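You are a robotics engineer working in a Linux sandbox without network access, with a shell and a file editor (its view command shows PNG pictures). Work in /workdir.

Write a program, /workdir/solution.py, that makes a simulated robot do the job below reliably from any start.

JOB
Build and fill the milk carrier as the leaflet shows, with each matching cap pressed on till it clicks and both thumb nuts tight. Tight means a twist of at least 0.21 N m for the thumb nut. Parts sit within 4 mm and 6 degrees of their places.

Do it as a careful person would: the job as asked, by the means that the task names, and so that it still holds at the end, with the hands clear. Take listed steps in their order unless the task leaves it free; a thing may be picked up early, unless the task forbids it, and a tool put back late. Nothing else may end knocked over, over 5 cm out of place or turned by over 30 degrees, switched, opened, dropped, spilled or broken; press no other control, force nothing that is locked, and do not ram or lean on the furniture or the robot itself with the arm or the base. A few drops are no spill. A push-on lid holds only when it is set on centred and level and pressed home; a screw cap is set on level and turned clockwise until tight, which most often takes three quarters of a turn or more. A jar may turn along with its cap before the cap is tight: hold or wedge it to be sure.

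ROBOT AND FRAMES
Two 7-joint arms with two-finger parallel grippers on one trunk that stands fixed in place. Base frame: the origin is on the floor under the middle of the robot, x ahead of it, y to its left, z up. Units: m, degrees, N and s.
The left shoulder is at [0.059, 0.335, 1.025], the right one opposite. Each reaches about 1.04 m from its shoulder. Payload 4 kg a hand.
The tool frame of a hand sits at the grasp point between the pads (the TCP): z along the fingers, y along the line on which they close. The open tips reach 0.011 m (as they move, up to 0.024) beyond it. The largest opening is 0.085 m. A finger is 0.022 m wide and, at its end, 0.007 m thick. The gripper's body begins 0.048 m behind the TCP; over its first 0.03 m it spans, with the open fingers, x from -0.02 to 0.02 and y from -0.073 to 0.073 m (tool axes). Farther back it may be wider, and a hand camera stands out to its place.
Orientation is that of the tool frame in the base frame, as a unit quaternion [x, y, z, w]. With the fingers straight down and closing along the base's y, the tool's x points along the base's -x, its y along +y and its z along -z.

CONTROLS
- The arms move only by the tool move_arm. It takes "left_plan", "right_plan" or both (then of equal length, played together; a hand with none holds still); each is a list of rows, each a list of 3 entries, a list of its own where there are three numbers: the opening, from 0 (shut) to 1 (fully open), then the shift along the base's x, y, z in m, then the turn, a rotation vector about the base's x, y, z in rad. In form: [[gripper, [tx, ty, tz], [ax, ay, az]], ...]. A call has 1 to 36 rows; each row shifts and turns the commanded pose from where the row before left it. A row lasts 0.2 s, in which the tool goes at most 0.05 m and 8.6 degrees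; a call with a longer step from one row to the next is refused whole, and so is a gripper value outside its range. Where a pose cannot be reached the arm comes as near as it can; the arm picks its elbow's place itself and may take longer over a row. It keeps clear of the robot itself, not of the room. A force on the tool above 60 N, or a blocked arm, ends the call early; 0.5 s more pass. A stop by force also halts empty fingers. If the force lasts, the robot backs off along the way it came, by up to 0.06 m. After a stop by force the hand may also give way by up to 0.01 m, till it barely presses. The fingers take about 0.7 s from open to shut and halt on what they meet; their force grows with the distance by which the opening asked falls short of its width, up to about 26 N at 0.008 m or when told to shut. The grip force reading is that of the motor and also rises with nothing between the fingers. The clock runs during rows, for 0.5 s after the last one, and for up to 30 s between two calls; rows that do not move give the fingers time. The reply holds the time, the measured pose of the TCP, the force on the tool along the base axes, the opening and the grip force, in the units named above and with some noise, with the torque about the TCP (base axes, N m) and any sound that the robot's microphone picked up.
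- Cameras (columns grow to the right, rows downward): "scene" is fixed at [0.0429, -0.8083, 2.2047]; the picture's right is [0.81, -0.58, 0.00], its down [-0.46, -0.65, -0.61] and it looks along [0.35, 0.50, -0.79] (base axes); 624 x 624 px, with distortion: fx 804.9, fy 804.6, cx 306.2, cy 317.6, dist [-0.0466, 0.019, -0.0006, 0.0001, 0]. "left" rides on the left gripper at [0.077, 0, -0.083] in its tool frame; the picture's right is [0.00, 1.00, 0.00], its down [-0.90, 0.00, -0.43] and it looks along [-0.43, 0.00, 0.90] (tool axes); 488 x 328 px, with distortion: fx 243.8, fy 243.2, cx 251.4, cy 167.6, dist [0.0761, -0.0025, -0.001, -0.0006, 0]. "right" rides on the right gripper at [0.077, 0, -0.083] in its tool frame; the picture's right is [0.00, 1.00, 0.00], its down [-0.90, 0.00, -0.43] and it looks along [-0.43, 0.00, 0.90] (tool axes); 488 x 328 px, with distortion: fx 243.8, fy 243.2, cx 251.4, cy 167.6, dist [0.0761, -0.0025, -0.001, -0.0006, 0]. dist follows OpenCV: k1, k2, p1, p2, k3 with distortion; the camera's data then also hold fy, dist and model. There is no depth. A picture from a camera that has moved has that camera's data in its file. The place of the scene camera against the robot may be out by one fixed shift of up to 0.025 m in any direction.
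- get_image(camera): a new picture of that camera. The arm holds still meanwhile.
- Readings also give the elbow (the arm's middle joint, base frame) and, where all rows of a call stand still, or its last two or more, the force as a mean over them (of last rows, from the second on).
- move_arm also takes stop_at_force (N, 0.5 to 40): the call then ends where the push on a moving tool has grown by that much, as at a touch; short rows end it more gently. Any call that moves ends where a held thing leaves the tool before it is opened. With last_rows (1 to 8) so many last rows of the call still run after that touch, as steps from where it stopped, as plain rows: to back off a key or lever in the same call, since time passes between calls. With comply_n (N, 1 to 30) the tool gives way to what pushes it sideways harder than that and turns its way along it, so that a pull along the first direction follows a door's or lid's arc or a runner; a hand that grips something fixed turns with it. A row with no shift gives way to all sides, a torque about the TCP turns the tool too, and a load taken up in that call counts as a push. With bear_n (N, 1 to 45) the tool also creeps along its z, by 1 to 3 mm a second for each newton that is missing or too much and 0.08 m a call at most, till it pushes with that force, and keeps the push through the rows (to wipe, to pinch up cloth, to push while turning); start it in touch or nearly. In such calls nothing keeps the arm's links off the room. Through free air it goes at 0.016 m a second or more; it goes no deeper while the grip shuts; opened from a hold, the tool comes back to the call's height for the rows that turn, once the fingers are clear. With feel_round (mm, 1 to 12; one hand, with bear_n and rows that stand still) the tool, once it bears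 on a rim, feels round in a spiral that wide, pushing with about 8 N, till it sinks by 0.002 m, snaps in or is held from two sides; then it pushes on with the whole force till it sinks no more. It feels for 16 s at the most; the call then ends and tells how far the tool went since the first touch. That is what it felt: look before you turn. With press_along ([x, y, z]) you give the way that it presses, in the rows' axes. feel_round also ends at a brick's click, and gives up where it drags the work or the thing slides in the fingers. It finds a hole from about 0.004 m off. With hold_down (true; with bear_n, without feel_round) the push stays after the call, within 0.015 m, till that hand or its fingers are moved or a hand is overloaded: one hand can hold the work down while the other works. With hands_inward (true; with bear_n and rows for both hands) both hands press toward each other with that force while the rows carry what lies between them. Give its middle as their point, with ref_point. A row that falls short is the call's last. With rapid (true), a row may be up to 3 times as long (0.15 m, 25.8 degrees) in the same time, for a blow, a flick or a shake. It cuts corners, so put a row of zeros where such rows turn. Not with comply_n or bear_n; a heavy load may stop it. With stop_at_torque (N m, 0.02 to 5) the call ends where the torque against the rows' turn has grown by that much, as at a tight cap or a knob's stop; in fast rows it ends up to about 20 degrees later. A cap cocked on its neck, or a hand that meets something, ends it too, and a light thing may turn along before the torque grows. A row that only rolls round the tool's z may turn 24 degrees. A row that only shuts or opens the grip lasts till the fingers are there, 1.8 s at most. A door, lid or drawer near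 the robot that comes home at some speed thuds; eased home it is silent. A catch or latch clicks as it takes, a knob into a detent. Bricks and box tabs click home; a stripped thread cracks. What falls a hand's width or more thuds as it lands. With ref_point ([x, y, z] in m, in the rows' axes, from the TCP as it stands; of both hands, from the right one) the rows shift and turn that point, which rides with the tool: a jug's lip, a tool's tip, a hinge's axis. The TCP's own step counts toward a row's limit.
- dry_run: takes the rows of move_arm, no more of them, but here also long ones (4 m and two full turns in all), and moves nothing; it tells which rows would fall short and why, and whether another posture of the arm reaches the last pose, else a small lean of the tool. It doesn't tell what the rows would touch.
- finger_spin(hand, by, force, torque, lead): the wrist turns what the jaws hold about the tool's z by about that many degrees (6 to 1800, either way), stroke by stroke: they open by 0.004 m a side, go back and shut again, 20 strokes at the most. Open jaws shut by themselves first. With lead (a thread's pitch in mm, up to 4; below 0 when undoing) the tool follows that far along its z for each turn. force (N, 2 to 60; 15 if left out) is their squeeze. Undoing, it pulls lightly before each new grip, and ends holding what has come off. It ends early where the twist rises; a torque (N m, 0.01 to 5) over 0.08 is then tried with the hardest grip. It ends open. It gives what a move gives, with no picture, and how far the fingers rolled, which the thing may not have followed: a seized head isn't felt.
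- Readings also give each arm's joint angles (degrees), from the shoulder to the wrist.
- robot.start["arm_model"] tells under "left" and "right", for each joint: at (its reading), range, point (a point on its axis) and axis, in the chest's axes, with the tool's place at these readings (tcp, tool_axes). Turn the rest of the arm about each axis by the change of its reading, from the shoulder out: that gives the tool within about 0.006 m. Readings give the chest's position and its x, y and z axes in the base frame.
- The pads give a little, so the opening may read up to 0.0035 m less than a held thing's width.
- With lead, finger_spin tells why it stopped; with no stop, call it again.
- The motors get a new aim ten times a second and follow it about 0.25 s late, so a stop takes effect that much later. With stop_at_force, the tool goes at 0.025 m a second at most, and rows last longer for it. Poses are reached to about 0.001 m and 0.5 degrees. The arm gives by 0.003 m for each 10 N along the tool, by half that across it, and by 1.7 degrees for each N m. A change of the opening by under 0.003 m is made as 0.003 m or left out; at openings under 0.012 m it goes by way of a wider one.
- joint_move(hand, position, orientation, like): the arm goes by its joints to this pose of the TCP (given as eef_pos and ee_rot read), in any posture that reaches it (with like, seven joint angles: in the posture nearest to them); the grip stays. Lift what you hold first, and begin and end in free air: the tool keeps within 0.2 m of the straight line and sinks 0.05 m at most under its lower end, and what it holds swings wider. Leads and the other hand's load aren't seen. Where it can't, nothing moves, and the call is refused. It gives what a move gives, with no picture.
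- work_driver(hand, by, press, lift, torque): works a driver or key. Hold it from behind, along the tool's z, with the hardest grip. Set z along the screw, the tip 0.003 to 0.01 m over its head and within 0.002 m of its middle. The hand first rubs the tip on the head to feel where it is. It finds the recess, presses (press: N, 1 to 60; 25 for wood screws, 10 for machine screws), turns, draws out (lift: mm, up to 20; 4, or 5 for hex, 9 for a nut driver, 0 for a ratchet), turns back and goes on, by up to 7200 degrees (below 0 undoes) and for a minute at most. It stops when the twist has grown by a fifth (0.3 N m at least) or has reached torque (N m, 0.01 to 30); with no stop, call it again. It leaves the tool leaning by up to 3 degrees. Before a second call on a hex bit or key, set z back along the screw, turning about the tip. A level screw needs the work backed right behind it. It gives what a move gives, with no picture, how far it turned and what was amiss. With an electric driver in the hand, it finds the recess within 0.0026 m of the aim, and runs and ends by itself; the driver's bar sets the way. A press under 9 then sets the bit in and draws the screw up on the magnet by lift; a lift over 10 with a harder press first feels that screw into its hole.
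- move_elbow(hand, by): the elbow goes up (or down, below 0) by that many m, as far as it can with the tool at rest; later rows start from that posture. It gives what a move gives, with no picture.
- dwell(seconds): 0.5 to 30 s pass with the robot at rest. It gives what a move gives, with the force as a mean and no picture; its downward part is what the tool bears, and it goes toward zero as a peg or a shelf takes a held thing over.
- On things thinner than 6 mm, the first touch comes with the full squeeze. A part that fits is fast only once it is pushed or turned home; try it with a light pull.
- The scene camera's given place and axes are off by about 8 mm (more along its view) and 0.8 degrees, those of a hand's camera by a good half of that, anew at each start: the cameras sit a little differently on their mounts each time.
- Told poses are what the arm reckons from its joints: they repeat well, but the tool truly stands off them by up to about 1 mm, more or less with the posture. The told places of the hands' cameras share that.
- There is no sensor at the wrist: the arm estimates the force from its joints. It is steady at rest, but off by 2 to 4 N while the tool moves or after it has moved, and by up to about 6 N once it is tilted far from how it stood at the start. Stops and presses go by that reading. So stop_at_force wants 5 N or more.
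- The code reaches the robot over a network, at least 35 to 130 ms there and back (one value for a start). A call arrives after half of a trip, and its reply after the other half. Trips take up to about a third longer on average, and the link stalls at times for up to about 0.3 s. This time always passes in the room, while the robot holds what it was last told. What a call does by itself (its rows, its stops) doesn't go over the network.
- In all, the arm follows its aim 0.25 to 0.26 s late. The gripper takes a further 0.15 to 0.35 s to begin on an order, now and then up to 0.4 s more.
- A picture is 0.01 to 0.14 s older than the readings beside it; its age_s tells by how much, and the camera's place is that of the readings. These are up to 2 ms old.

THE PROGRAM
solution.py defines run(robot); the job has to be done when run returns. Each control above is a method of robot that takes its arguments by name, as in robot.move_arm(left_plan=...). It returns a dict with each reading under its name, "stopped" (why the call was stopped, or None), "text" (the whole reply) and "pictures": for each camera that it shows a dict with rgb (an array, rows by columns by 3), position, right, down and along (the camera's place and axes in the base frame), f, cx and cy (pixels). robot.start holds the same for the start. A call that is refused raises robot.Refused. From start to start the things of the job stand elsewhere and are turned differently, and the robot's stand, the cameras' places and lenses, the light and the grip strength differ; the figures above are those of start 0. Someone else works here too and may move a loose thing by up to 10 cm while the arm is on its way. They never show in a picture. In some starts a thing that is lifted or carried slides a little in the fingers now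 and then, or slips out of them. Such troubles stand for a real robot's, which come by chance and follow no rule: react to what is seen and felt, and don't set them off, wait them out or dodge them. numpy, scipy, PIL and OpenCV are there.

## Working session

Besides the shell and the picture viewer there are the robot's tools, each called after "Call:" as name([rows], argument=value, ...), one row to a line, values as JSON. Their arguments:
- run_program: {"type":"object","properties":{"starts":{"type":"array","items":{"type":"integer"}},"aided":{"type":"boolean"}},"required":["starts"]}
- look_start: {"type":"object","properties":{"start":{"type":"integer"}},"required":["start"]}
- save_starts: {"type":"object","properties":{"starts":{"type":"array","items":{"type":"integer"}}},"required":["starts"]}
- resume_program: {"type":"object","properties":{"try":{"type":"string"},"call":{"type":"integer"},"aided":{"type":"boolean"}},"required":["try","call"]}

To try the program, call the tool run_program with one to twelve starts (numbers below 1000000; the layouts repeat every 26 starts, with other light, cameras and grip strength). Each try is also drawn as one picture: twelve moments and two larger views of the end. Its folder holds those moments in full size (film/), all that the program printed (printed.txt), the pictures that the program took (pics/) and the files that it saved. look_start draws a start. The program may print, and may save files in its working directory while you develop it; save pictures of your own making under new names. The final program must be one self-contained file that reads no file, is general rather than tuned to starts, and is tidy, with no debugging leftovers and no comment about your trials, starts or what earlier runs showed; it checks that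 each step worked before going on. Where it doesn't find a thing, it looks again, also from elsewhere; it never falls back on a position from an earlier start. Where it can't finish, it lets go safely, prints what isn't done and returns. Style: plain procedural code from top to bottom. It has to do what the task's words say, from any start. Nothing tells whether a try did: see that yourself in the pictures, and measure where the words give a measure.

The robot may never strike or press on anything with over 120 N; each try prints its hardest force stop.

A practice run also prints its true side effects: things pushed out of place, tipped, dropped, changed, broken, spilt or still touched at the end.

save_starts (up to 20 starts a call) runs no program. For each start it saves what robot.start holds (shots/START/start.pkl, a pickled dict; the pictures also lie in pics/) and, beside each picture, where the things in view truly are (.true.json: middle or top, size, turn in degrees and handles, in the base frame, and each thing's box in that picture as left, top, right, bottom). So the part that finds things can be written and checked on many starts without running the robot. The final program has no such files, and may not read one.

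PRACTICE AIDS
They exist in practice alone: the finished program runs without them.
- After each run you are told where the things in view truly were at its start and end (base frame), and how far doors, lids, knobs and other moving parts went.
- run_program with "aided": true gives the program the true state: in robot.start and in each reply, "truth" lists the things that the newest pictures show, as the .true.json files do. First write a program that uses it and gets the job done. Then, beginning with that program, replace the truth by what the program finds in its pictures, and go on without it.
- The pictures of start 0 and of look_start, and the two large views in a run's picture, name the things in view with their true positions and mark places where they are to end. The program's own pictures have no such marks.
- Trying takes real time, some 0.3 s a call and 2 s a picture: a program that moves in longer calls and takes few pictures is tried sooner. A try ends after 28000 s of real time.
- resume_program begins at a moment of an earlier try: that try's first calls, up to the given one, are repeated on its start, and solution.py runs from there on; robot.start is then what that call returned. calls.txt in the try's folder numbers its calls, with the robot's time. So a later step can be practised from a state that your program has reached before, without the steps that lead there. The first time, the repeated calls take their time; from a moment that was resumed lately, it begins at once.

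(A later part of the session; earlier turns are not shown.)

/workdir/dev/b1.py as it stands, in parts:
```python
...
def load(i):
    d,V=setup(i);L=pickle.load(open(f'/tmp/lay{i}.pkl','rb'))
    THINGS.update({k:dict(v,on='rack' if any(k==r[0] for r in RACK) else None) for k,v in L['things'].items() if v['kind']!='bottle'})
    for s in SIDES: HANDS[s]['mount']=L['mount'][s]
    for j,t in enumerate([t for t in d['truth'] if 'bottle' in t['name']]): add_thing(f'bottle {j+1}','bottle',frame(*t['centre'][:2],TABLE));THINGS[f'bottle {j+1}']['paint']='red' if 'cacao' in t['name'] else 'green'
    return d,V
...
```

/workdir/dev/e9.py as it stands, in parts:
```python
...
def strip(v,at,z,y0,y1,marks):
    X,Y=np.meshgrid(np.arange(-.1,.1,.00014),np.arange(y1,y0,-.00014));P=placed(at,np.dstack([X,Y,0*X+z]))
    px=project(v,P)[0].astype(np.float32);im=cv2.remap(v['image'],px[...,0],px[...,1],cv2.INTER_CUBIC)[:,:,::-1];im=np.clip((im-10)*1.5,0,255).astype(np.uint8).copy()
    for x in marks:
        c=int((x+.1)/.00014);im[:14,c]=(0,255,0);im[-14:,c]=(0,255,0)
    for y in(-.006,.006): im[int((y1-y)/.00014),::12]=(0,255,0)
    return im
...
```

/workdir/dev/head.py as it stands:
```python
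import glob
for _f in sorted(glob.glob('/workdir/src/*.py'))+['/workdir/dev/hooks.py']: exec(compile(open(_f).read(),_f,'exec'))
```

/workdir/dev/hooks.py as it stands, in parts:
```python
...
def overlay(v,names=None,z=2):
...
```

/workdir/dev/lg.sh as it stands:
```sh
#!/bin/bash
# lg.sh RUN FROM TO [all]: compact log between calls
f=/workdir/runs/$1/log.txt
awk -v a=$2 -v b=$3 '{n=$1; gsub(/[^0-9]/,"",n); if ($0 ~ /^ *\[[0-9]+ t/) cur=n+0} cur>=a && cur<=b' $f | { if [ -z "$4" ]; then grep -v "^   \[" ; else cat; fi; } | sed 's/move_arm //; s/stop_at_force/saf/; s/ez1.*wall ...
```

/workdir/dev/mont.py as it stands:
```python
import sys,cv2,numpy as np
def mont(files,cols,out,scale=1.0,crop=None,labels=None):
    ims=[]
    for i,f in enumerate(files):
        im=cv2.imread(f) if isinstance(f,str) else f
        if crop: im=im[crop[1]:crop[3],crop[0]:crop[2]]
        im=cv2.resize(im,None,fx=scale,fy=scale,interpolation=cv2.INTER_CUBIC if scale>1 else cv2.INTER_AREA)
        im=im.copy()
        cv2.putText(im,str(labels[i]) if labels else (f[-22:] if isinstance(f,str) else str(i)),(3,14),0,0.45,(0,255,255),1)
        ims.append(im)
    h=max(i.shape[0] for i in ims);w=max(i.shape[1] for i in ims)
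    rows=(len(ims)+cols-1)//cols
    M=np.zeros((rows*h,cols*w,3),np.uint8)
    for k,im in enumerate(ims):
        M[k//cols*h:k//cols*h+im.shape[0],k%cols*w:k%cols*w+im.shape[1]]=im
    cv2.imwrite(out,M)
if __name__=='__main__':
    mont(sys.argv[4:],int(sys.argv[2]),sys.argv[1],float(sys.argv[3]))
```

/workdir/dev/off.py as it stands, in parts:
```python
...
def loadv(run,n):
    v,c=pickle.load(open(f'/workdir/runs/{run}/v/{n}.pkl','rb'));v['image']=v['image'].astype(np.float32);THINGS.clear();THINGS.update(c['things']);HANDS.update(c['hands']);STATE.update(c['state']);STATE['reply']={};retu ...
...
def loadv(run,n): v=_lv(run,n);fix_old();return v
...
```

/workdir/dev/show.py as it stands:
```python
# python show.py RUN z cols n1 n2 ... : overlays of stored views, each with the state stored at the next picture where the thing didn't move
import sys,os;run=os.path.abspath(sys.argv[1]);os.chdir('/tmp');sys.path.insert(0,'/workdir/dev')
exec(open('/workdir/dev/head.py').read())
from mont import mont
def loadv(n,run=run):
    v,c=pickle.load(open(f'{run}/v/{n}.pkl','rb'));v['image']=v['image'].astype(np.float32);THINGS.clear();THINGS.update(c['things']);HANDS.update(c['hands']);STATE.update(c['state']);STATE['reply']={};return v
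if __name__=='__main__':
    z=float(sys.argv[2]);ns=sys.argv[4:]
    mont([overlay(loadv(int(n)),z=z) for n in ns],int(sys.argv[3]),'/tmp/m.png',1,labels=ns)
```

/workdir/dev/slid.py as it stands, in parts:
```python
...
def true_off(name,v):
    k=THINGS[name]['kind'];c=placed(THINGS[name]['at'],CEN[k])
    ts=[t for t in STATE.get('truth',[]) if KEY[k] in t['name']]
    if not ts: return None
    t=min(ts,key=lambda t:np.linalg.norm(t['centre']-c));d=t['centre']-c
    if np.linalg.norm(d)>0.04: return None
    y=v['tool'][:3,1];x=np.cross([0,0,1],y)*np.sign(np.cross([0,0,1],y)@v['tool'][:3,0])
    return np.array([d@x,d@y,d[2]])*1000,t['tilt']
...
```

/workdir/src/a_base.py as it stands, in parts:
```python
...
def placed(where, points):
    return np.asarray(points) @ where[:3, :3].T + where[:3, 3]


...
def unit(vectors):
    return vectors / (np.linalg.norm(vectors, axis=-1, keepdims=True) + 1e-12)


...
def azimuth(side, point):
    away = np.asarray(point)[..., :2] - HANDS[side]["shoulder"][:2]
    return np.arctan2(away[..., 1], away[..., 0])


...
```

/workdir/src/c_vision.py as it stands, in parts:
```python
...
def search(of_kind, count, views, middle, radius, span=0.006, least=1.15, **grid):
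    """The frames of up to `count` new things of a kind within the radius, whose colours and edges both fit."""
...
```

View /tmp/m.png

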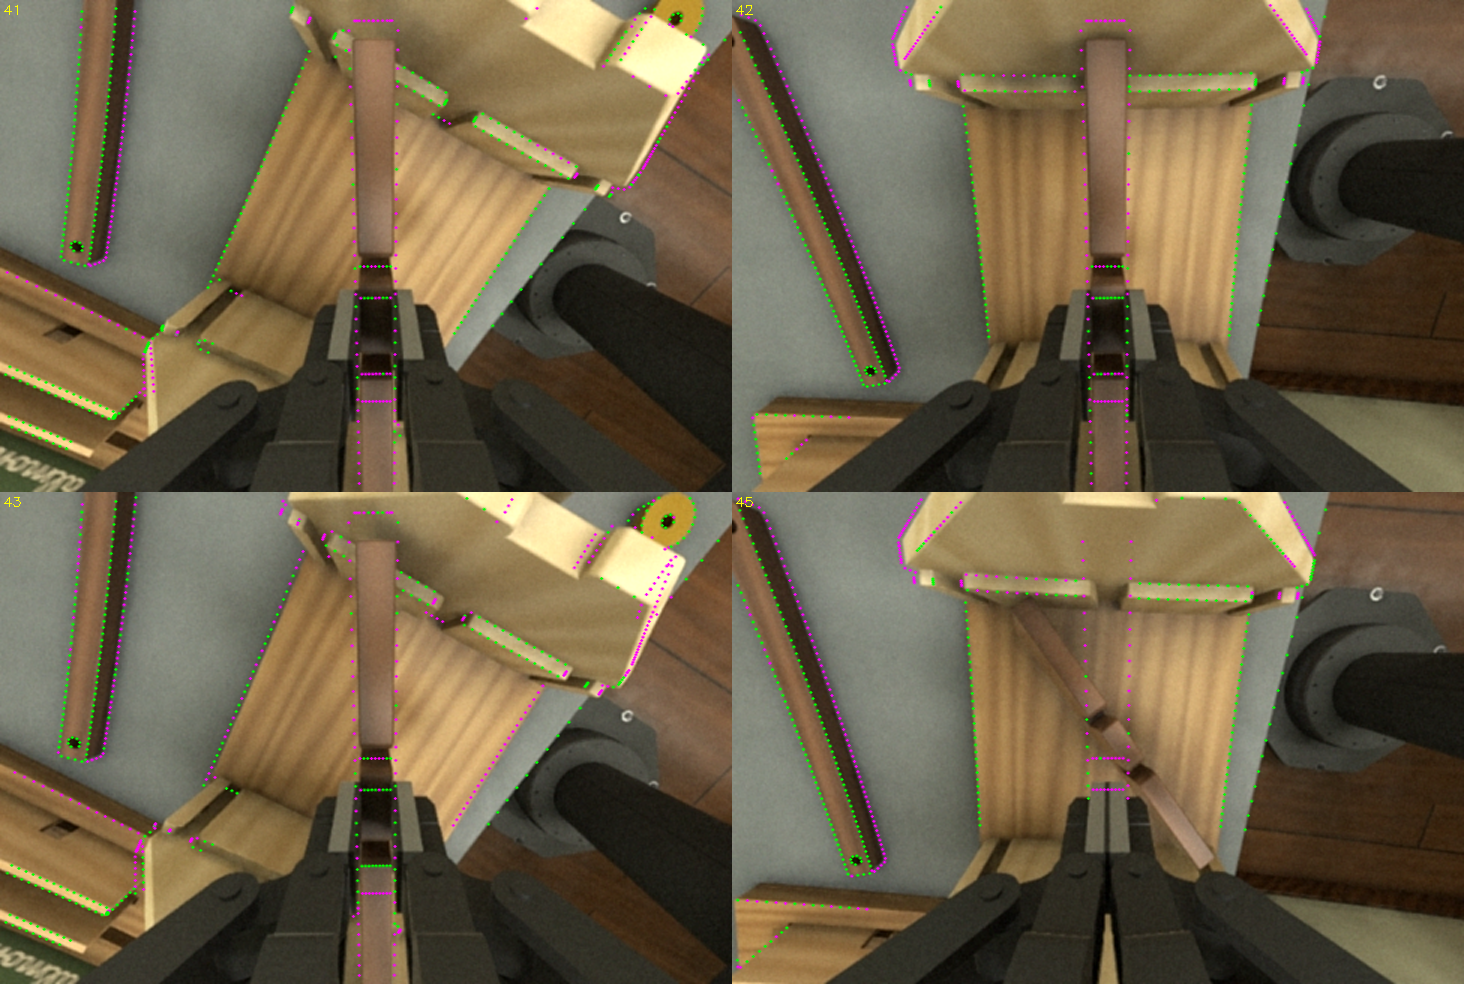

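```bash
cd /workdir && export OMP_NUM_THREADS=1; python dev/slid.py 021_start{27,28,32,38,41,44,45,48} | python -c "
import sys,re
for l in sys.stdin:
    run,rest=l.split(' ',1);it=rest.strip().split('; ')
    big=[x for x in it if max(abs(int(v)) for v in re.search(r'\[(.*)\]',x).group(1).split(','))>=2 or re.search(r'T([2-9]|\d\d)',x)]
    print(run,len(it),'; '.join(big))
"; grep -h "SLID \|FIND AG\|TIGHT" runs/021_start*/log.txt | cut -c1-110; for s in 27 32; do grep -n "SEAT nut" runs/021_start$s/log.txt; done; dev/lg.sh 021_start27 455 485 a | cut -c1-170 | head -50
```

```text
021_start27 34 40:end b [-5,0,-6] T4; 41:end b [-5,0,-6] T4; 55:side  [-1,0,-6]; 56:side  [-1,0,-6]; 77:bottl [0,0,-7]; 114:nut 1 [0,0,0] T2
021_start28 21 
021_start32 33 
021_start38 20 
021_start41 21 
021_start44 23 
021_start45 22 
021_start48 22 44:side  [0,-1,-6]; 45:side  [-1,0,-6]; 71:bottl [-1,-1,-2]
[121 t274 p37] SLID end board 2 [0.9, 0.0, -7.9] rot[0.0, -0.2, -0.0]
[132 t303 p40] SLID end board 2 [1.1, 0.0, -6.4] rot[0.0, 0.0, 0.0]
[327 t615 p77] SLID bottle 2 [-0.1, -0.0, -4.6] rot[0.0, 0.1, -0.0]
[412 t798 p94] SLID cap 4 [-0.1, 0.0, 0.5] rot[-1.0, -3.7, -0.0]
[450 t862 p102] SLID cap 3 [-0.2, 0.0, 8.1] rot[0.0, 1.9, -0.0]
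[426 t857 p106] SLID cap 3 [0.4, -0.1, 1.6] rot[-1.0, -3.7, 0.0]
[83 t211 p28] SLID end board 2 [-11.7, -0.0, -5.0] rot[0.0, 4.8, -0.0]
[347 t714 p85] SLID cap 4 [0.1, -0.0, 0.0] rot[-0.0, -3.8, -0.0]
[481 t1170 p112] TIGHT nut 2 True
[490 t1293 p114] TIGHT nut 1 True
[498 t1315 p116] TIGHT nut 2 True
[432 t1048 p99] TIGHT nut 1 True
[440 t1169 p101] TIGHT nut 2 True
[447 t1194 p103] TIGHT nut 1 True
[444 t1092 p111] TIGHT nut 2 True
[452 t1241 p113] TIGHT nut 1 True
[459 t1261 p115] TIGHT nut 2 True
611:[474 t903 p107] SEAT nut [0.0, -108.0, 181.5] rot[0.0, 0.0, 0.0]
637:[494 t994 p111] SEAT nut [0.0, 108.0, 181.5] rot[0.0, 0.0, 0.0]
580:[455 t901 p111] SEAT nut [0.0, -108.0, 181.5] rot[0.0, 0.0, 0.0]
607:[476 t992 p115] SEAT nut [0.0, 108.0, 181.5] rot[0.0, 0.0, 0.0]
   [455 t872] left 5 {} pos[567.1,51.7,922.1] F[1.5,-0.1,-1.2] op54.3 j7 80.4   
[456 t872 p103] align floor [103] 0.003 share 0.73 d [0,-0.9,0] rot[0,0,0.3]
[456 t872 p103] align cap 3 [103] 0.003 share 0.67 d [0,1.7,0] rot[0,0,0]
[457 t874 p103] CHECKPOINT 457 seated cap
[457 t874 p103] SEAT bar [0,0,160] rot[0,0,90]
[457 t874 p103] TAKE bar 1 right 15.1 grip [-15.6,0,28.7] rot[169.1,0,61.6] to [603.6,-2.3,916] rot[0,0,94.8]
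   [458 t878] left 14 {} pos[417.3,207.7,1099.2] F[0.5,0.3,-2.3] op54.3 j7 1.9   
   [459 t881] right 12 {} pos[808.1,-88.7,935.3] F[0.6,-1.7,-1.6] op24.3 j7 67.8   
   [461 t883] right 5 {} pos[807.7,-89.2,798.7] F[-1.8,-1.8,-2.7] op24.3 j7 75.8   
[462 t883 p105] align bar 1 [105] 0.003 share 0.87 d [-0.5,-0.4,0] rot[0,0,0]
   [463 t886] right 10 {'saf': 8} pos[816.6,-65.3,768.7] F[-1.4,-0.5,-1.1] op24.3 j7 75.4   
   [464 t887] right 2 {} pos[816.6,-65.5,769] F[-1.3,-1,-1.1] op16.3 j7 75.4   
   [465 t888] right 3 {'saf': 20} pos[816.3,-65.5,781] F[-0.5,-3.2,-2.7] op16.3 j7 74.8   
[465 t888 p105] took True
   [466 t893] right 20 {} pos[605.1,-18.4,992.7] F[-0.7,-2.4,-2.8] op16.3 j7 79.1   
[467 t893 p106] align floor [106] 0.003 share 0.81 d [0,0,0] rot[0,0,0]
   [468 t894] right 1 {'saf': 8} pos[605.1,-18.3,993] F[-0.7,-2.4,-2.9] op16.3 j7 79.1   
[468 t894 p106] steered [-0.4,-0.1,0] rot[0.1,0,0]
   [469 t898] right 14 {'saf': 8} pos[605.1,-17.3,944.8] F[-1.6,-1.6,1.5] op16.3 j7 81.7   
[469 t898 p106] part [0.6,-0.2,-0.2] rot[0,0,0]
   [470 t899] right 4 {'saf': 10} pos[605,-17.4,944.8] F[-1.2,-2.2,1.1] op16.3 j7 82  stopped in row 3 
[470 t899 p106] part [0.5,-0.2,-0.2] rot[-0.2,0,-0.1]
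   [471 t900] right 2 {} pos[605,-17.5,944.8] F[-1.2,-2.1,0.4] op25.3 j7 82   
   [472 t902] right 5 {} pos[607,-43.5,975.5] F[0.3,-2.2,-1.4] op25.3 j7 82.2   
[473 t902 p107] align floor [107] 0.003 share 0.72 d [0.3,0.6,0] rot[0,0,0.1]
[473 t902 p107] align bar 1 [107] 0.003 share 0.68 d [1.2,0,0] rot[0,0,-0.4]
[474 t903 p107] CHECKPOINT 474 seated bar
[474 t903 p107] SEAT nut [0,-108,181.5] rot[0,0,0]
[474 t903 p107] TAKE nut 2 right 19.4 grip [0,0,26.7] rot[173.9,46.6,0] to [613.1,-109.4,937.5] rot[0,0,-10.1]
   [475 t908] right 21 {} pos[683.6,-310.8,933.9] F[0.7,0.8,-3.1] op42.4 j7 -1.7   
   [477 t910] right 4 {} pos[683.6,-309.9,807.1] F[-0.3,-0.5,-2.5] op42.4 j7 -1.8   
[478 t910 p109] align nut 2 [109] 0.003 share 0.88 d [-0.6,-0.1,0] rot[0,0,0]
   [479 t913] right 10 {'saf': 8} pos[683.5,-309.7,767] F[-0.3,-1.1,-1.6] op42.4 j7 -1.8   
   [480 t914] right 2 {} pos[683.6,-309.8,767.3] F[-0.6,-1.3,-1.5] op27.6 j7 -1.8   
   [481 t915] right 3 {'saf': 20} pos[683.6,-310,779.2] F[-2,-1,-3.4] op27.6 j7 -1.8   
[481 t915 p109] took True
   [482 t920] right 21 {} pos[613.2,-109,989.2] F[-1.5,-1.1,-1] op27.6 j7 -3.9   
[483 t920 p110] align floor [110] 0.003 share 0.84 d [-1.1,0.9,0] rot[0,0,-0.2]
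   [484 t922] right 1 {'saf': 8} pos[612.5,-109,988.9] F[-2.1,-1.5,-0.9] op27.6 j7 -3.9   
   [485 t923] right 1 {'saf': 8} pos[612.6,-109,989] F[-2,-1.5,-0.9] op27.6 j7 -3.9   
```

```bash
cd /workdir && dev/lg.sh 021_start27 486 525 | cut -c1-140 | head -24; dev/lg.sh 021_start27 486 512 a | grep "^   " | cut -c1-150; dev/lg.sh 021_start32 476 500 | cut -c1-140 | head; dev/lg.sh 021_start28 392 401 a | cut -c1-150| grep -v '^ *File\|^    '|head -12;  dev/lg.sh 021_start38 296 305 | cut -c1-150 | head -6; dev/lg.sh 021_start41 296 307 a | cut -c1-250 | head -16
```

```text
[487 t924 p110] steered [0.8,-0.6,0.2] rot[-0.1,0,-0.1]
[488 t926 p110] part [-0.5,-0.3,-0.2] rot[-0.2,0.1,-0.1]
[489 t928 p110] part [-0.3,-0.3,-0.5] rot[-0.1,0,-0.2]
[493 t993 p111] align floor [111] 0.003 share 0.85 d [1.1,-0.4,0] rot[0,0,-0.1]
[493 t993 p111] align nut 2 [111] 0.003 share 0.84 d [-0.7,0.6,0] rot[0,0,0]
[494 t994 p111] CHECKPOINT 494 seated nut
[494 t994 p111] SEAT nut [0,108,181.5] rot[0,0,0]
[494 t994 p111] SET ASIDE nut 1
[494 t994 p111] TAKE nut 1 right 15.9 grip [-2,0.5,27.5] rot[177.6,-23.4,7.8] to [523.3,-409.9,740] rot[0,0,0]
[498 t1003 p113] align nut 1 [113] 0.003 share 0.83 d [-0.1,1,0] rot[0,0,0]
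[501 t1009 p113] took True
[508 t1017 p115] align nut 1 [115] 0.003 share 0.79 d [0.3,-0.8,0] rot[0,0,0]
[509 t1018 p115] CHECKPOINT 509 aside
[509 t1018 p115] SET ASIDE nut 1
[509 t1018 p115] TAKE nut 1 right 15.9 grip [-2,0.5,27.5] rot[177.6,-23.4,7.8] to [523.3,-409.9,740] rot[0,0,0]
[513 t1024 p117] align nut 1 [117] 0.003 share 0.88 d [-0.4,-0.2,0] rot[0,0,0]
[516 t1029 p117] took True
[523 t1037 p119] align nut 1 [119] 0.003 share 0.83 d [-0.4,-0.2,0] rot[0,0,0]
[524 t1038 p119] CHECKPOINT 524 aside
[524 t1038 p119] SET ASIDE nut 1
[524 t1038 p119] TAKE nut 1 right 15.9 grip [-2,0.5,27.5] rot[177.6,-23.4,7.8] to [523.3,-409.9,740] rot[0,0,0]
   [486 t924] right 1 {'saf': 8} pos[611.6,-107.5,988.8] F[-1.6,-1.3,-1.5] op27.6 j7 -4.1   
   [487 t924] right 1 {'saf': 8} pos[612.5,-109.1,989] F[-1.3,-0.6,-1.9] op27.6 j7 -3.9   
   [488 t926] right 8 {'saf': 8} pos[611.3,-108.6,964.6] F[-1.7,-0.6,-1.1] op27.6 j7 -4.1   
   [489 t928] right 4 {'saf': 10} pos[611.4,-108.6,964.3] F[-0.3,-0.6,-1.9] op27.6 j7 -4.2  stopped in row 3 
   [490 t990] finger_spin right 0 {'hand': 'right','by': 1440,'force': 15,'torque': 0.08,'lead': 1} pos[610.8,-108.8,963] F[0.5,0.2,-3.7] op41.2 j7 -1
   [491 t991] right 2 {} pos[610.8,-108.8,963] F[0.6,0.1,-3.7] op41.2 j7 -158.3   
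   [492 t993] right 5 {} pos[609.7,-108.9,1002.9] F[0.6,-0.7,-2.2] op41.2 j7 -159.4   
   [495 t1002] right 18 {} pos[502.1,-398.4,934.6] F[-1,0.6,-1.9] op41.2 j7 -4.1   
   [497 t1003] right 4 {} pos[502.3,-398,806.8] F[-3.1,-0.3,-4.4] op41.2 j7 -3   
   [499 t1006] right 10 {'saf': 8} pos[505.4,-398.4,767.4] F[-0.5,-0.4,0] op41.2 j7 -2.7   
   [500 t1008] right 2 {} pos[505.3,-398.3,767.4] F[-0.7,-0.2,-0.1] op27.2 j7 -2.7   
   [501 t1009] right 3 {'saf': 20} pos[506.1,-398.3,779.5] F[0.1,-1.5,-1.2] op27.2 j7 -2.8   
   [502 t1010] right 2 {} pos[520.3,-409.4,792.1] F[-1.6,0,-2.2] op27.2 j7 -1.9   
   [504 t1012] right 4 {'saf': 8} pos[520.6,-409.8,775] F[-0.9,-0.6,-1.5] op27.2 j7 -1.8   
   [505 t1014] right 5 {'saf': 8} pos[520.8,-409.9,767.4] F[-2.3,-0.5,2.6] op27.2 j7 -1.6   
   [506 t1015] right 2 {} pos[521,-408.8,765.4] F[-0.6,0.2,-0.2] op42.4 j7 -1.7   
   [507 t1017] right 5 {} pos[518.1,-408.5,805.6] F[-1.4,0.1,-0.5] op42.4 j7 -2   
   [510 t1022] right 4 {} pos[517.6,-409.9,935.1] F[-1.4,-0.9,-2] op42.4 j7 -3   
   [512 t1024] right 4 {} pos[517.7,-409.3,807.4] F[-2.7,1,-1.6] op42.4 j7 -1.9   
[476 t992 p115] CHECKPOINT 476 seated nut
[476 t992 p115] SEAT nut [0,108,181.5] rot[0,0,0]
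[476 t992 p115] SET ASIDE nut 1
[476 t992 p115] TAKE nut 1 right 15.9 grip [-1,-1.8,27.5] rot[-153.6,-88.7,-6.7] to [604,-249.2,740] rot[0,0,-44.9]
[480 t1004 p117] align nut 1 [117] 0.003 share 0.76 d [-0.2,0.3,0] rot[0,0,0]
[483 t1009 p117] took True
[490 t1017 p119] align nut 1 [119] 0.003 share 0.84 d [0.2,0,0] rot[0,0,0]
[491 t1018 p119] CHECKPOINT 491 aside
[491 t1018 p119] SET ASIDE nut 1
[491 t1018 p119] TAKE nut 1 right 15.9 grip [-1,-1.8,27.5] rot[-153.6,-88.7,-6.7] to [604,-249.2,740] rot[0,0,-44.9]
   [393 t785] left 4 {} pos[865,207.4,803.8] F[-2.2,-0.8,-1.6] op54.1 j7 9.7   
[394 t785 p97] align cap 1 [97] 0.003 share 0.83 d [0.6,-0.8,0] rot[0,0,0]
   [395 t787] left 10 {'saf': 8} pos[882.2,202.4,768.2] F[-1.7,-0.3,-1] op54.1 j7 9.5   
   [396 t789] left 2 {} pos[882.1,202.4,768.2] F[-2,-0.7,-1.6] op40 j7 8.8   
   [397 t790] left 3 {'saf': 20} pos[882,202.3,780.2] F[-0.4,-0.2,-0.1] op40 j7 8.7   
[397 t790 p97] took True
   [398 t796] left 27 {} pos[636.8,-106.4,937.9] F[-2,-0.1,-0.6] op40 j7 21.9   
[399 t796 p98] align bottle 4 [98] 0.003 share 0.42 d [0.3,0.5,0] rot[0,0,0]
[399 t796 p98] align bottle 4 [98] 0.012 share 0.42 d [0.3,0.5,0] rot[0,0,0]
[399 t796 p98] Traceback (most recent call last):
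<run_path>.Trouble: the bottle is not where it was

[298 t584 p71] align cap 1 [71] 0.003 share 0.97 d [0,-1,0] rot[0,0,0]
[301 t590 p71] took True
[303 t595 p72] align bottle 2 [72] 0.003 share 0.50 d [-2.5,-0.1,0] rot[0,0,0]
[303 t595 p72] align bottle 2 [72] 0.012 share 0.50 d [-0.6,1.3,0] rot[0,0,0]
[303 t595 p72] Traceback (most recent call last):
  File "/workdir/dev/hooks.py",line 80,in guarded
   [296 t560] left 2 {} pos[226.8,727,943.4] F[-1.4,-1.2,1] op53.9 j7 10.2  stopped in row 2 (left hand): the arm was blocked (upper arm on something o {'the left upper a
   [297 t561] left 2 {} pos[226.9,726.4,964] F[0,1.2,0.5] op53.9 j7 11.9   {'hardest press of base,trunk or arm so far': '62 N','stops so far': 2}
   [298 t562] left 2 {} pos[229.8,724.1,933.5] F[-1.8,-0.5,2.3] op53.9 j7 11.3   {'the left upper arm leant on something,up to 5 N': '','hardest press of base,trunk or ar
   [300 t566] left 9 {} pos[228.9,721.6,862.7] F[-1.3,0.8,4.2] op53.9 j7 1.6  stopped in row 9 (left hand): the arm was blocked (upper arm on something o {'the left upper
   [301 t568] left 2 {} pos[228.9,722,883.2] F[-1.5,0.8,1.1] op53.9 j7 4.3   {'hardest press of base,trunk or arm so far': '87 N','stops so far': 3}
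   [302 t570] left 3 {} pos[228.4,729.5,850.4] F[-1.9,-0.2,0.9] op53.9 j7 5.8  stopped in row 3 (left hand): the arm was blocked (upper arm on something o {'the left uppe
   [303 t570] left 2 {} pos[228.4,729.9,870.7] F[-1.3,0.5,1.8] op53.9 j7 8.1   {'hardest press of base,trunk or arm so far': '87 N','stops so far': 4}
   [304 t572] left 3 {} pos[230.4,733.2,826.1] F[-2.5,-0.3,0.9] op53.9 j7 8.8  stopped in row 3 (left hand): the arm was blocked (upper arm on something o {'the left uppe
   [305 t573] left 2 {} pos[230.3,733.6,846.1] F[-2.7,-0.7,1.3] op53.9 j7 10.6   {'hardest press of base,trunk or arm so far': '87 N','stops so far': 5}
[305 t573 p69] Traceback (most recent call last):
  File "/workdir/dev/hooks.py",line 80,in guarded
    try: f(*a);return True
         ~^^^^
  File "/workdir/src/g_build.py",line 181,in build
    seat_part(*step)
    ~~~~~~~~~^^^^^^^
```

```bash
cd /workdir && sed -n '/SEAT cap/,$p' runs/021_start41/log.txt | head -12 | cut -c1-330; for s in 26 27 28 32 38 41 42 44 45 48; do echo -n "$s min wall: "; grep -o "wall [-0-9.]*" runs/021_start$s/log.txt | cut -d' ' -f2 | sort -n | head -4 | tr '\n' ' '; grep -c "leant\|blocked" runs/021_start$s/log.txt; done; python dev/show.py runs/021_start28 1.5 2 98 95 ; cp /tmp/m.png /tmp/m1.png;  python dev/show.py runs/021_start38 1.5 2 72 69; python -c "
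import cv2,numpy as np
cv2.imwrite('/tmp/m.png',np.vstack([cv2.imread('/tmp/m1.png'),cv2.imread('/tmp/m.png')]))"
```

```text
[293 t549 p68] SEAT cap [0.0, 0.0, 128.0] rot[0.0, 0.0, 0.0]
[293 t549 p68] TAKE cap 3 left 16.6 grip [-1.7, -1.0, 26.3] rot[-172.5, -46.2, -7.5] to [634.4, 379.9, 884.0] rot[0.0, 0.0, -30.4]
   [294 t558] move_arm left 25 {} pos[225.2, 720.0, 951.9] F[-2.8, 0.4, 0.4] op53.9 j7 8.1 ez1.39 wall 0.05 stopped in row 25 (left hand): the arm was blocked (upper arm on something  {'the left upper arm leant on something, up to 20 N': '', 'stops so far': 1}
   [295 t558] move_arm left 2 {} pos[224.3, 720.2, 971.9] F[-1.5, -3.4, -0.4] op53.9 j7 9.9 ez1.40 wall 0.06  {'the left upper arm leant on something, up to 11 N': '', 'stops so far': 1}
   [296 t560] move_arm left 2 {} pos[226.8, 727.0, 943.4] F[-1.4, -1.2, 1.0] op53.9 j7 10.2 ez1.39 wall 0.06 stopped in row 2 (left hand): the arm was blocked (upper arm on something o {'the left upper arm leant on something, up to 62 N': '', 'hardest press of base, trunk or arm so far': '62 N', 'stops so far': 2}
   [297 t561] move_arm left 2 {} pos[226.9, 726.4, 964.0] F[0.0, 1.2, 0.5] op53.9 j7 11.9 ez1.40 wall 0.07  {'hardest press of base, trunk or arm so far': '62 N', 'stops so far': 2}
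   [298 t562] move_arm left 2 {} pos[229.8, 724.1, 933.5] F[-1.8, -0.5, 2.3] op53.9 j7 11.3 ez1.39 wall 0.05  {'the left upper arm leant on something, up to 5 N': '', 'hardest press of base, trunk or arm so far': '62 N', 'stops so far': 2}
   [300 t566] move_arm left 9 {} pos[228.9, 721.6, 862.7] F[-1.3, 0.8, 4.2] op53.9 j7 1.6 ez1.38 wall 0.06 stopped in row 9 (left hand): the arm was blocked (upper arm on something o {'the left upper arm leant on something, up to 96 N': '', 'hardest press of base, trunk or arm so far': '87 N', 'stops so far': 3}
   [301 t568] move_arm left 2 {} pos[228.9, 722.0, 883.2] F[-1.5, 0.8, 1.1] op53.9 j7 4.3 ez1.39 wall 0.06  {'hardest press of base, trunk or arm so far': '87 N', 'stops so far': 3}
   [302 t570] move_arm left 3 {} pos[228.4, 729.5, 850.4] F[-1.9, -0.2, 0.9] op53.9 j7 5.8 ez1.38 wall 0.06 stopped in row 3 (left hand): the arm was blocked (upper arm on something o {'the left upper arm leant on something, up to 70 N': '', 'hardest press of base, trunk or arm so far': '87 N', 'stops so far': 4}
   [303 t570] move_arm left 2 {} pos[228.4, 729.9, 870.7] F[-1.3, 0.5, 1.8] op53.9 j7 8.1 ez1.39 wall 0.06  {'hardest press of base, trunk or arm so far': '87 N', 'stops so far': 4}
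   [304 t572] move_arm left 3 {} pos[230.4, 733.2, 826.1] F[-2.5, -0.3, 0.9] op53.9 j7 8.8 ez1.37 wall 0.06 stopped in row 3 (left hand): the arm was blocked (upper arm on something o {'the left upper arm leant on something, up to 77 N': '', 'hardest press of base, trunk or arm so far': '87 N', 'stops so far': 5}
26 min wall: 0.22 0.22 0.23 0.23 0
27 min wall: 0.14 0.14 0.15 0.15 0
28 min wall: 0.08 0.08 0.08 0.08 0
32 min wall: 0.11 0.11 0.11 0.12 0
38 min wall: 0.38 0.38 0.39 0.39 0
41 min wall: 0.05 0.05 0.06 0.06 8
42 min wall: 0.14 0.14 0.14 0.15 0
44 min wall: 0.10 0.10 0.10 0.11 0
45 min wall: 0.33 0.33 0.34 0.34 0
48 min wall: 0.36 0.36 0.36 0.37 0
```

View /tmp/m.png

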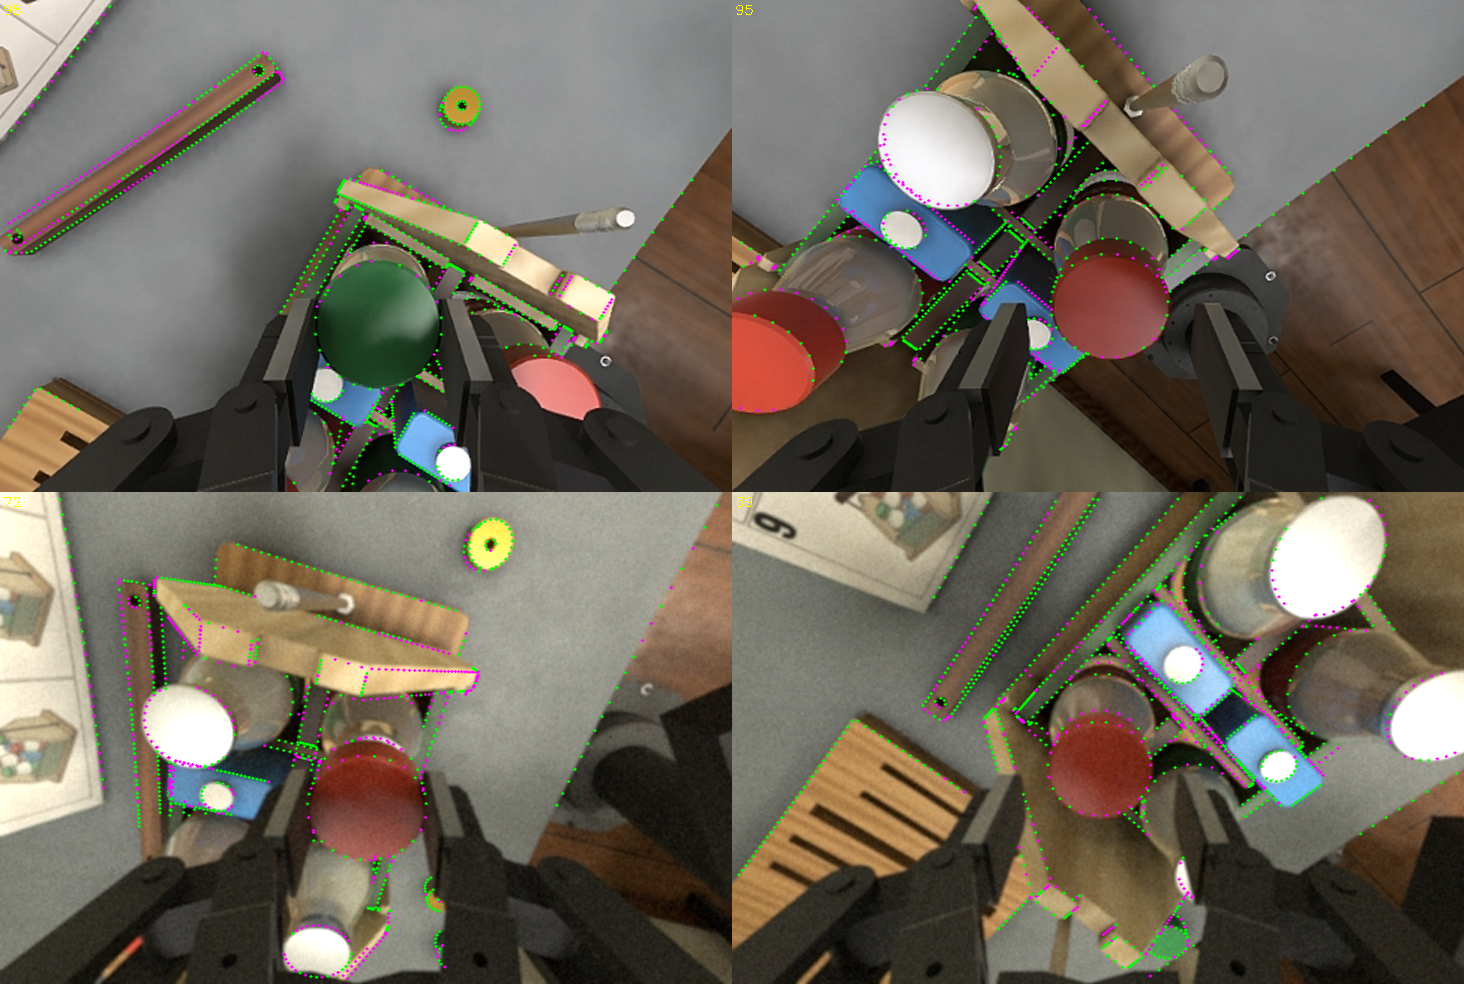

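```bash
cd /workdir && ls runs/021_start41/film | tail -3; ls runs/021_start41/pics | tail -4
```

```text
09_393s.png
10_492s.png
11_575s.png
340_left.json
340_left.png
348_scene.json
348_scene.png
```

```bash
cd /workdir && export OMP_NUM_THREADS=1; cat > dev/e19.py <<'E'
import sys,re;runs=sys.argv[1:];exec(open('/workdir/dev/off.py').read())
def elb(side,where,phi):
    sh=HANDS[side]['shoulder'];w=where[:3,3]-WRIST*where[:3,2];line=w-sh;d=np.linalg.norm(line);line=line/d
    c=np.clip((d*d+UPPER_ARM**2-FOREARM**2)/(2*d*UPPER_ARM),-1,1);up=unit([0,0,1]-line*line[2]);out=np.cross(up,line)*(1 if side=='left' else -1)
    return sh+UPPER_ARM*(c*line+np.sqrt(1-c*c)*(np.cos(phi)[:,None]*up+np.sin(phi)[:,None]*out)),d
rows=[]
for run in runs:
    L={}
    for l in open(f'/workdir/runs/{run}/log.txt'):
        m=re.match(r'   \[(\d+) t\d+\] move_arm (\w+).*ez([\d.]+) wall ([-\d.]+)',l)
        if m: L[int(m[1]),m[2]]=float(m[3]),float(m[4])
    for f in os.listdir(f'/workdir/runs/{run}/v'):
        v,c=pickle.load(open(f'/workdir/runs/{run}/v/{f}','rb'));HANDS.update(c['hands'])
        if 'table' not in c['things'] or v['camera']=='scene' or (c['calls']-1,v['camera']) not in L: continue
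        ez,wall=L[c['calls']-1,v['camera']];phi=np.arange(-90,91,2)*DEG;e,d=elb(v['camera'],v['tool'],phi)
        pw=-placed(np.linalg.inv(c['things']['table']['at']),e)[:,1];i=np.argmin((pw-wall)**2+(e[:,2]-ez)**2)
        rows.append((v['camera']=='left',phi[i]/DEG,d,azimuth(v['camera'],v['tool'][:3,3]-WRIST*v['tool'][:3,2])/DEG,wall,pw[45+15],pw[45+20],-placed(np.linalg.inv(c['things']['table']['at']),HANDS[v['camera']]['shoulder'])[1]))
R=np.array(rows)
for left in (1,0):
  for lo,hi in ((.35,.45),(.45,.55),(.55,.65),(.65,.74)):
    r=R[(R[:,0]==left)&(R[:,2]>lo)&(R[:,2]<=hi)]
    if len(r): print(left,lo,len(r),np.percentile(r[:,1],[0,10,50,90,100]).round())
r=R[np.argsort(R[:,4])][:12];print(r[:,1:].round(2));print(np.unique(R[R[:,0]==1,7].round(2)))
E
python dev/e19.py 021_start{26,27,28,32,38,41,42,44,45,48}
```

```text
1 0.35 8 [-4. -1.  2. 26. 36.]
1 0.45 57 [-24.  -6.   2.  30.  48.]
1 0.55 119 [-16.  -4.  10.  36.  64.]
1 0.65 145 [-50.  -5.   6.  30.  48.]
0 0.35 69 [-22. -10.  -2.  20.  40.]
0 0.45 223 [-50. -10.   4.  22.  40.]
0 0.55 160 [-40.  -8.  18.  34.  42.]
0 0.65 75 [-22.   6.  28.  40.  58.]
[[28.    0.46 68.56  0.05  0.05  0.    0.24]
 [ 6.    0.55  8.28  0.08 -0.02 -0.05  0.15]
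 [36.    0.42 72.75  0.09  0.12  0.07  0.24]
 [ 4.    0.59  8.39  0.09 -0.   -0.03  0.15]
 [26.    0.49 54.42  0.1   0.08  0.04  0.24]
 [ 6.    0.64  3.06  0.11  0.03  0.01  0.15]
 [ 6.    0.67  3.04  0.11  0.05  0.03  0.15]
 [ 2.    0.46 13.95  0.12 -0.   -0.04  0.19]
 [24.    0.49 47.93  0.12  0.1   0.06  0.24]
 [ 2.    0.46 14.02  0.12 -0.01 -0.05  0.19]
 [ 4.    0.58 -0.71  0.13  0.04  0.01  0.15]
 [ 2.    0.44  0.72  0.13 -0.   -0.04  0.15]]
[0.15 0.19 0.2  0.24 0.25]
```

```bash
cd /workdir && export OMP_NUM_THREADS=1; cat >> dev/e19.py <<'E'
print('---')
for left in (1,0):
  for lo in range(-75,100,15):
    az=R[:,3]*(1 if left else -1);r=R[(R[:,0]==left)&(az>lo)&(az<=lo+15)]
    if len(r): print(left,lo,len(r),np.percentile(r[:,1],[0,10,50,90,100]).round())
E
python dev/e19.py 021_start{26,27,28,32,38,41,42,44,45,48} | sed -n '/---/,$p'; head -c 600 runs/021_start41/calls.txt
```

```text
---
1 -60 11 [-6. -6.  6.  8. 10.]
1 -45 90 [-28.  -4.   6.  18.  30.]
1 -30 82 [-50.  -4.   9.  28.  40.]
1 -15 66 [-16.  -4.   0.  34.  48.]
1 0 55 [-24.  -6.   8.  40.  48.]
1 15 12 [-2. 24. 46. 64. 64.]
1 30 8 [20. 21. 23. 24. 24.]
1 45 2 [24. 24. 25. 26. 26.]
1 60 3 [22. 23. 28. 34. 36.]
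0 -60 1 [18. 18. 18. 18. 18.]
0 -45 25 [14. 18. 28. 39. 42.]
0 -30 74 [-24.   7.  28.  36.  42.]
0 -15 110 [-6.  4.  9. 36. 58.]
0 0 106 [-12.  -4.   0.  26.  56.]
0 15 44 [-48. -16.  -4.   6.  26.]
0 30 96 [-22. -10.   4.  24.  40.]
0 45 34 [-50. -11.   2.  34.  40.]
0 60 18 [-24. -21.  -5.  10.  14.]
0 75 13 [-20. -18.  -8.  -4.  10.]
0 90 5 [-6. -4.  0. 13. 14.]
1 4.9 s move_arm
2 9.3 s move_arm
3 11.1 s move_arm
4 11.2 s get_image
5 14.9 s move_arm
6 14.9 s get_image
7 18.0 s move_arm
8 18.0 s get_image
9 21.1 s move_arm
10 21.1 s get_image
11 32.1 s move_arm
12 32.2 s get_image
13 34.3 s move_arm
14 34.4 s get_image
15 37.7 s move_arm
16 37.7 s get_image
17 39.1 s move_arm
18 39.2 s get_image
19 41.7 s move_arm
20 41.8 s get_image
21 43.4 s move_arm
22 43.5 s get_image
23 45.9 s move_arm
24 45.9 s get_image
25 50.1 s move_arm
26 50.1 s get_image
27 67.9 s dwell
28 73.9 s move_arm
29 74.0 s get_image
30 76.7 s move_arm
31 78.5 s move_arm
32 79.7 s mo
```

```bash
cd /workdir && dev/lg.sh 021_start27 108 190 a | grep -v "get_image\|steered\|left 1 \|right 1 " | cut -c1-130 | head -60; dev/lg.sh 021_start42 82 100 | cut -c1-110 | head -14
```

```text
   [108 t252] right 21 {} pos[433.5,-285.4,1100.7] F[0.4,-1.8,-1.6] op69.9 j7 2.9   
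   [109 t255] left 10 {} pos[724.8,347,958.5] F[-1.2,0.9,-0.8] op19.9 j7 5   
[110 t255 p35] align rack [35] 0.003 share 0.82 d [0.7,0.5,0] rot[0,0,0.1]
   [111 t258] left 10 {'saf': 8} pos[729.6,346.2,918.5] F[-0.9,-0.3,0.6] op19.9 j7 4.9   
   [112 t260] left 2 {} pos[729.6,346.2,918.7] F[-1.2,-0.4,1.3] op10.1 j7 4.9   
   [113 t261] left 5 {'saf': 20} pos[729.6,346,942.7] F[0.4,0.5,-2.7] op10.1 j7 5   
[113 t261 p35] took True
   [114 t269] left 33 {} pos[577.4,-75.2,961.4] F[-0.4,-0.2,-1.8] op10.1 j7 -45.4   
[115 t269 p36] align floor [36] 0.003 share 1.00 d [-0.2,0.9,0] rot[0,0,0]
   [117 t273] left 9 {'saf': 8} pos[578.6,-94.3,932.9] F[-0.6,-1.3,-1.2] op10.1 j7 -47.1   
[118 t273 p37] align floor [37] 0.003 share 1.00 d [0,-0.1,0] rot[0,0,0]
   [119 t276] left 6 {'saf': 8} pos[578.5,-94.3,916.6] F[-0.2,-1,0.5] op10.1 j7 -47.3   
[119 t276 p37] part [-0.3,-0.1,-0.2] rot[0.1,0.1,0.2]
   [120 t277] left 4 {'saf': 10} pos[578.5,-94.9,916.8] F[-1.3,-0.3,1.4] op10.1 j7 -47.4  stopped in row 4 
[120 t277 p37] part [0.3,-0.7,0.2] rot[0.1,-0.1,0.2]
   [121 t279] left 2 {} pos[578.5,-94.9,916.7] F[-0.5,-0.3,1.2] op19.6 j7 -47.5   
   [122 t280] left 5 {} pos[574.1,-95,956.8] F[-0.8,1.6,-2.7] op19.6 j7 -47.2   
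[123 t280 p38] align floor [38] 0.003 share 0.89 d [-0.2,0.1,0] rot[0,0,0]
[123 t280 p38] align end board 1 [38] 0.003 share 0.76 d [0.1,-0.1,0] rot[0,0,0.1]
[124 t282 p38] CHECKPOINT 124 seated end board
[124 t282 p38] SEAT end board [0,91,0] rot[0,0,180]
[124 t282 p38] TAKE end board 2 left 21.1 grip [-31.6,0,160.7] rot[179.8,0,9.4] to [595.7,90.1,756] rot[0,0,-175.6]
   [125 t286] left 18 {} pos[729.4,394.1,958.3] F[1.4,1.6,-0.3] op19.6 j7 8.9   
[126 t286 p39] align rack [39] 0.003 share 0.83 d [0.1,-0.2,0] rot[0,0,0]
   [127 t289] left 10 {'saf': 8} pos[733,392.6,918.1] F[0.8,0,0.7] op19.6 j7 8.7   
   [128 t291] left 2 {} pos[733.8,392.8,918.6] F[-0.4,-0.3,-0.4] op10.1 j7 9   
   [129 t292] left 5 {'saf': 20} pos[734.1,392.7,943.1] F[0.3,0.6,-3.2] op10.1 j7 9.1   
[129 t292 p39] took True
   [130 t302] left 36 {} pos[627.8,71.5,1018.5] F[0.3,1.5,-0.9] op10.1 j7 141.9   
   [131 t303] left 3 {} pos[628.9,71.3,961.5] F[0,0.8,-1.9] op10.1 j7 142   
[132 t303 p40] SLID end board 2 [1.1,0,-6.4] rot[0,0,0]
[132 t303 p40] align floor [40] 0.003 share 0.87 d [-0.8,-1.1,0] rot[0,0,0]
   [133 t305] left 2 {'saf': 8} pos[628.7,72.4,968.5] F[-0.4,0.1,-5.1] op10.1 j7 142.5   
   [137 t310] left 9 {'saf': 8} pos[627.7,91.3,940.2] F[1.3,-0.2,-1.7] op10.1 j7 142.8   
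[138 t310 p41] align floor [41] 0.003 share 0.90 d [0,0,0] rot[0,0,-0.1]
   [143 t316] left 6 {'saf': 8} pos[627.7,91.7,937.9] F[0.6,0,-2.6] op10.1 j7 142.2  stopped in row 4 
[143 t316 p41] part [-0.3,0.3,14.9] rot[0.1,0,0.4]
   [149 t321] left 6 {'saf': 14} pos[630.7,91.9,936.2] F[-0.1,-0.3,-3.2] op10.1 j7 142.7  stopped in row 6 
[149 t321 p41] part [-4.3,0.8,13] rot[0.4,0.3,0.1]
   [155 t327] left 6 {'saf': 8} pos[628.1,91.4,935] F[0.8,-0.2,-3.2] op10.1 j7 142.5  stopped in row 5 
[155 t327 p41] part [-1,0.8,11.9] rot[0.2,0.1,0.2]
   [161 t332] left 5 {'saf': 14} pos[627.2,92.3,921.2] F[-0.5,-0.7,-3.3] op10.1 j7 142.2   
[161 t332 p41] part [0.1,-0.2,-1.8] rot[0.2,0,0.1]
   [162 t334] left 4 {'saf': 10} pos[627.6,92.2,920.8] F[0.5,-1,-1.6] op10.1 j7 142.2  stopped in row 4 
[162 t334 p41] part [-0.3,-0.1,-2.2] rot[0.2,0,0.1]
   [163 t335] left 2 {} pos[627.6,92.2,920.8] F[0.7,-0.9,-0.8] op19.6 j7 142.2   
   [164 t336] left 5 {} pos[631.8,92.1,959.8] F[0.9,-0.9,-0.4] op19.6 j7 143.7   
[165 t336 p42] align floor [42] 0.003 share 0.75 d [0,0.3,0] rot[0,0,-0.1]
[165 t336 p42] align end board 2 [42] 0.003 share 0.73 d [-0.1,-0.4,0] rot[0,0,0.5]
[166 t338 p42] CHECKPOINT 166 seated end board
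[166 t338 p42] SEAT long divider [0,0,0] rot[0,0,90]
[166 t338 p42] TAKE long divider left 20.6 grip [-4.2,0,65.7] rot[179.3,0,15.7] to [601.9,-1.5,756] rot[0,0,-85.8]
   [167 t344] left 23 {} pos[744.4,234,935.8] F[0.3,-1.1,-0.2] op19.6 j7 -3.6   
   [169 t345] left 3 {} pos[743.5,234.3,849.6] F[-0.5,-0.9,-0.3] op19.6 j7 -3.7   
[170 t345 p44] align rack [44] 0.003 share 0.80 d [-0.5,0.1,0] rot[0,0,0]
   [171 t348] left 10 {'saf': 8} pos[748.9,234.4,810.2] F[-1.2,-2,1.3] op19.6 j7 -3.3   
   [172 t350] left 2 {} pos[748.9,234.4,810.5] F[-1.3,-1.9,1.7] op12 j7 -3.3   
   [173 t351] left 5 {'saf': 20} pos[749.1,234.4,832.7] F[-0.4,-1.5,-2.3] op12 j7 -3.3   
[173 t351 p44] took True
[173 t351 p44] route 1.5s
[83 t211 p28] SLID end board 2 [-11.7,0,-5] rot[0,4.8,0]
[83 t211 p28] align floor [28] 0.003 share 1.00 d [-0.4,-0.2,0] rot[0,0,-0.1]
[87 t216 p28] steered [0.2,-1.3,0.3] rot[-0.3,0,-0.2]
[89 t219 p29] align floor [29] 0.003 share 0.99 d [-0.1,0,0] rot[0,0,-0.1]
[93 t224 p29] steered [0.2,0.9,0] rot[0.2,0,-0.1]
[94 t226 p29] part [0.2,0.6,-1.4] rot[0.2,0,-0.1]
[95 t227 p29] part [1.6,-1.1,-1.4] rot[0.1,-0.5,-0.3]
[98 t230 p30] align floor [30] 0.003 share 0.90 d [0.2,0.1,0] rot[0,0,0]
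[98 t230 p30] align end board 2 [30] 0.003 share 0.83 d [0,-0.1,0] rot[0,0,-0.2]
[99 t232 p30] CHECKPOINT 99 seated end board
[99 t232 p30] SEAT end board [0,91,0] rot[0,0,180]
[99 t232 p30] TAKE end board 1 left 20.3 grip [-29,0,160.4] rot[180,0,0] to [596.7,11.1,756] rot[0,0,-176.2]
```

```bash
cd /workdir && export OMP_NUM_THREADS=1; cat > dev/e20.py <<'E'
import sys;A=sys.argv[1:];exec(open('/workdir/dev/slid.py').read().split("if __name__")[0])
ims=[]
for a in A:
    run,n=a.split('/');v=loadv(run,int(n));name=HANDS[v['camera']]['holds']
    o=overlay(v,[name],z=3)[:720,560:960];raw=cv2.resize(np.clip(v['image'][:,:,::-1]*1.1,0,255).astype(np.uint8),None,fx=3,fy=3,interpolation=cv2.INTER_CUBIC)[:720,560:960]
    ims+=[raw,o];print(a,true_off(name,v))
mont(ims,4,'/tmp/m.png',1)
E
python dev/e20.py 021_start27/36 021_start27/40 021_start27/41 021_start42/28
```

```text
021_start27/36 (array([-0.5525, -0.9394,  0.3115]), 0)
021_start27/40 (array([-4.8841,  0.169 , -5.8795]), 4)
021_start27/41 (array([-5.7197,  0.0645,  0.6721]), 4)
021_start42/28 (array([-4.8437, -0.4821, -4.094 ]), 5)
```

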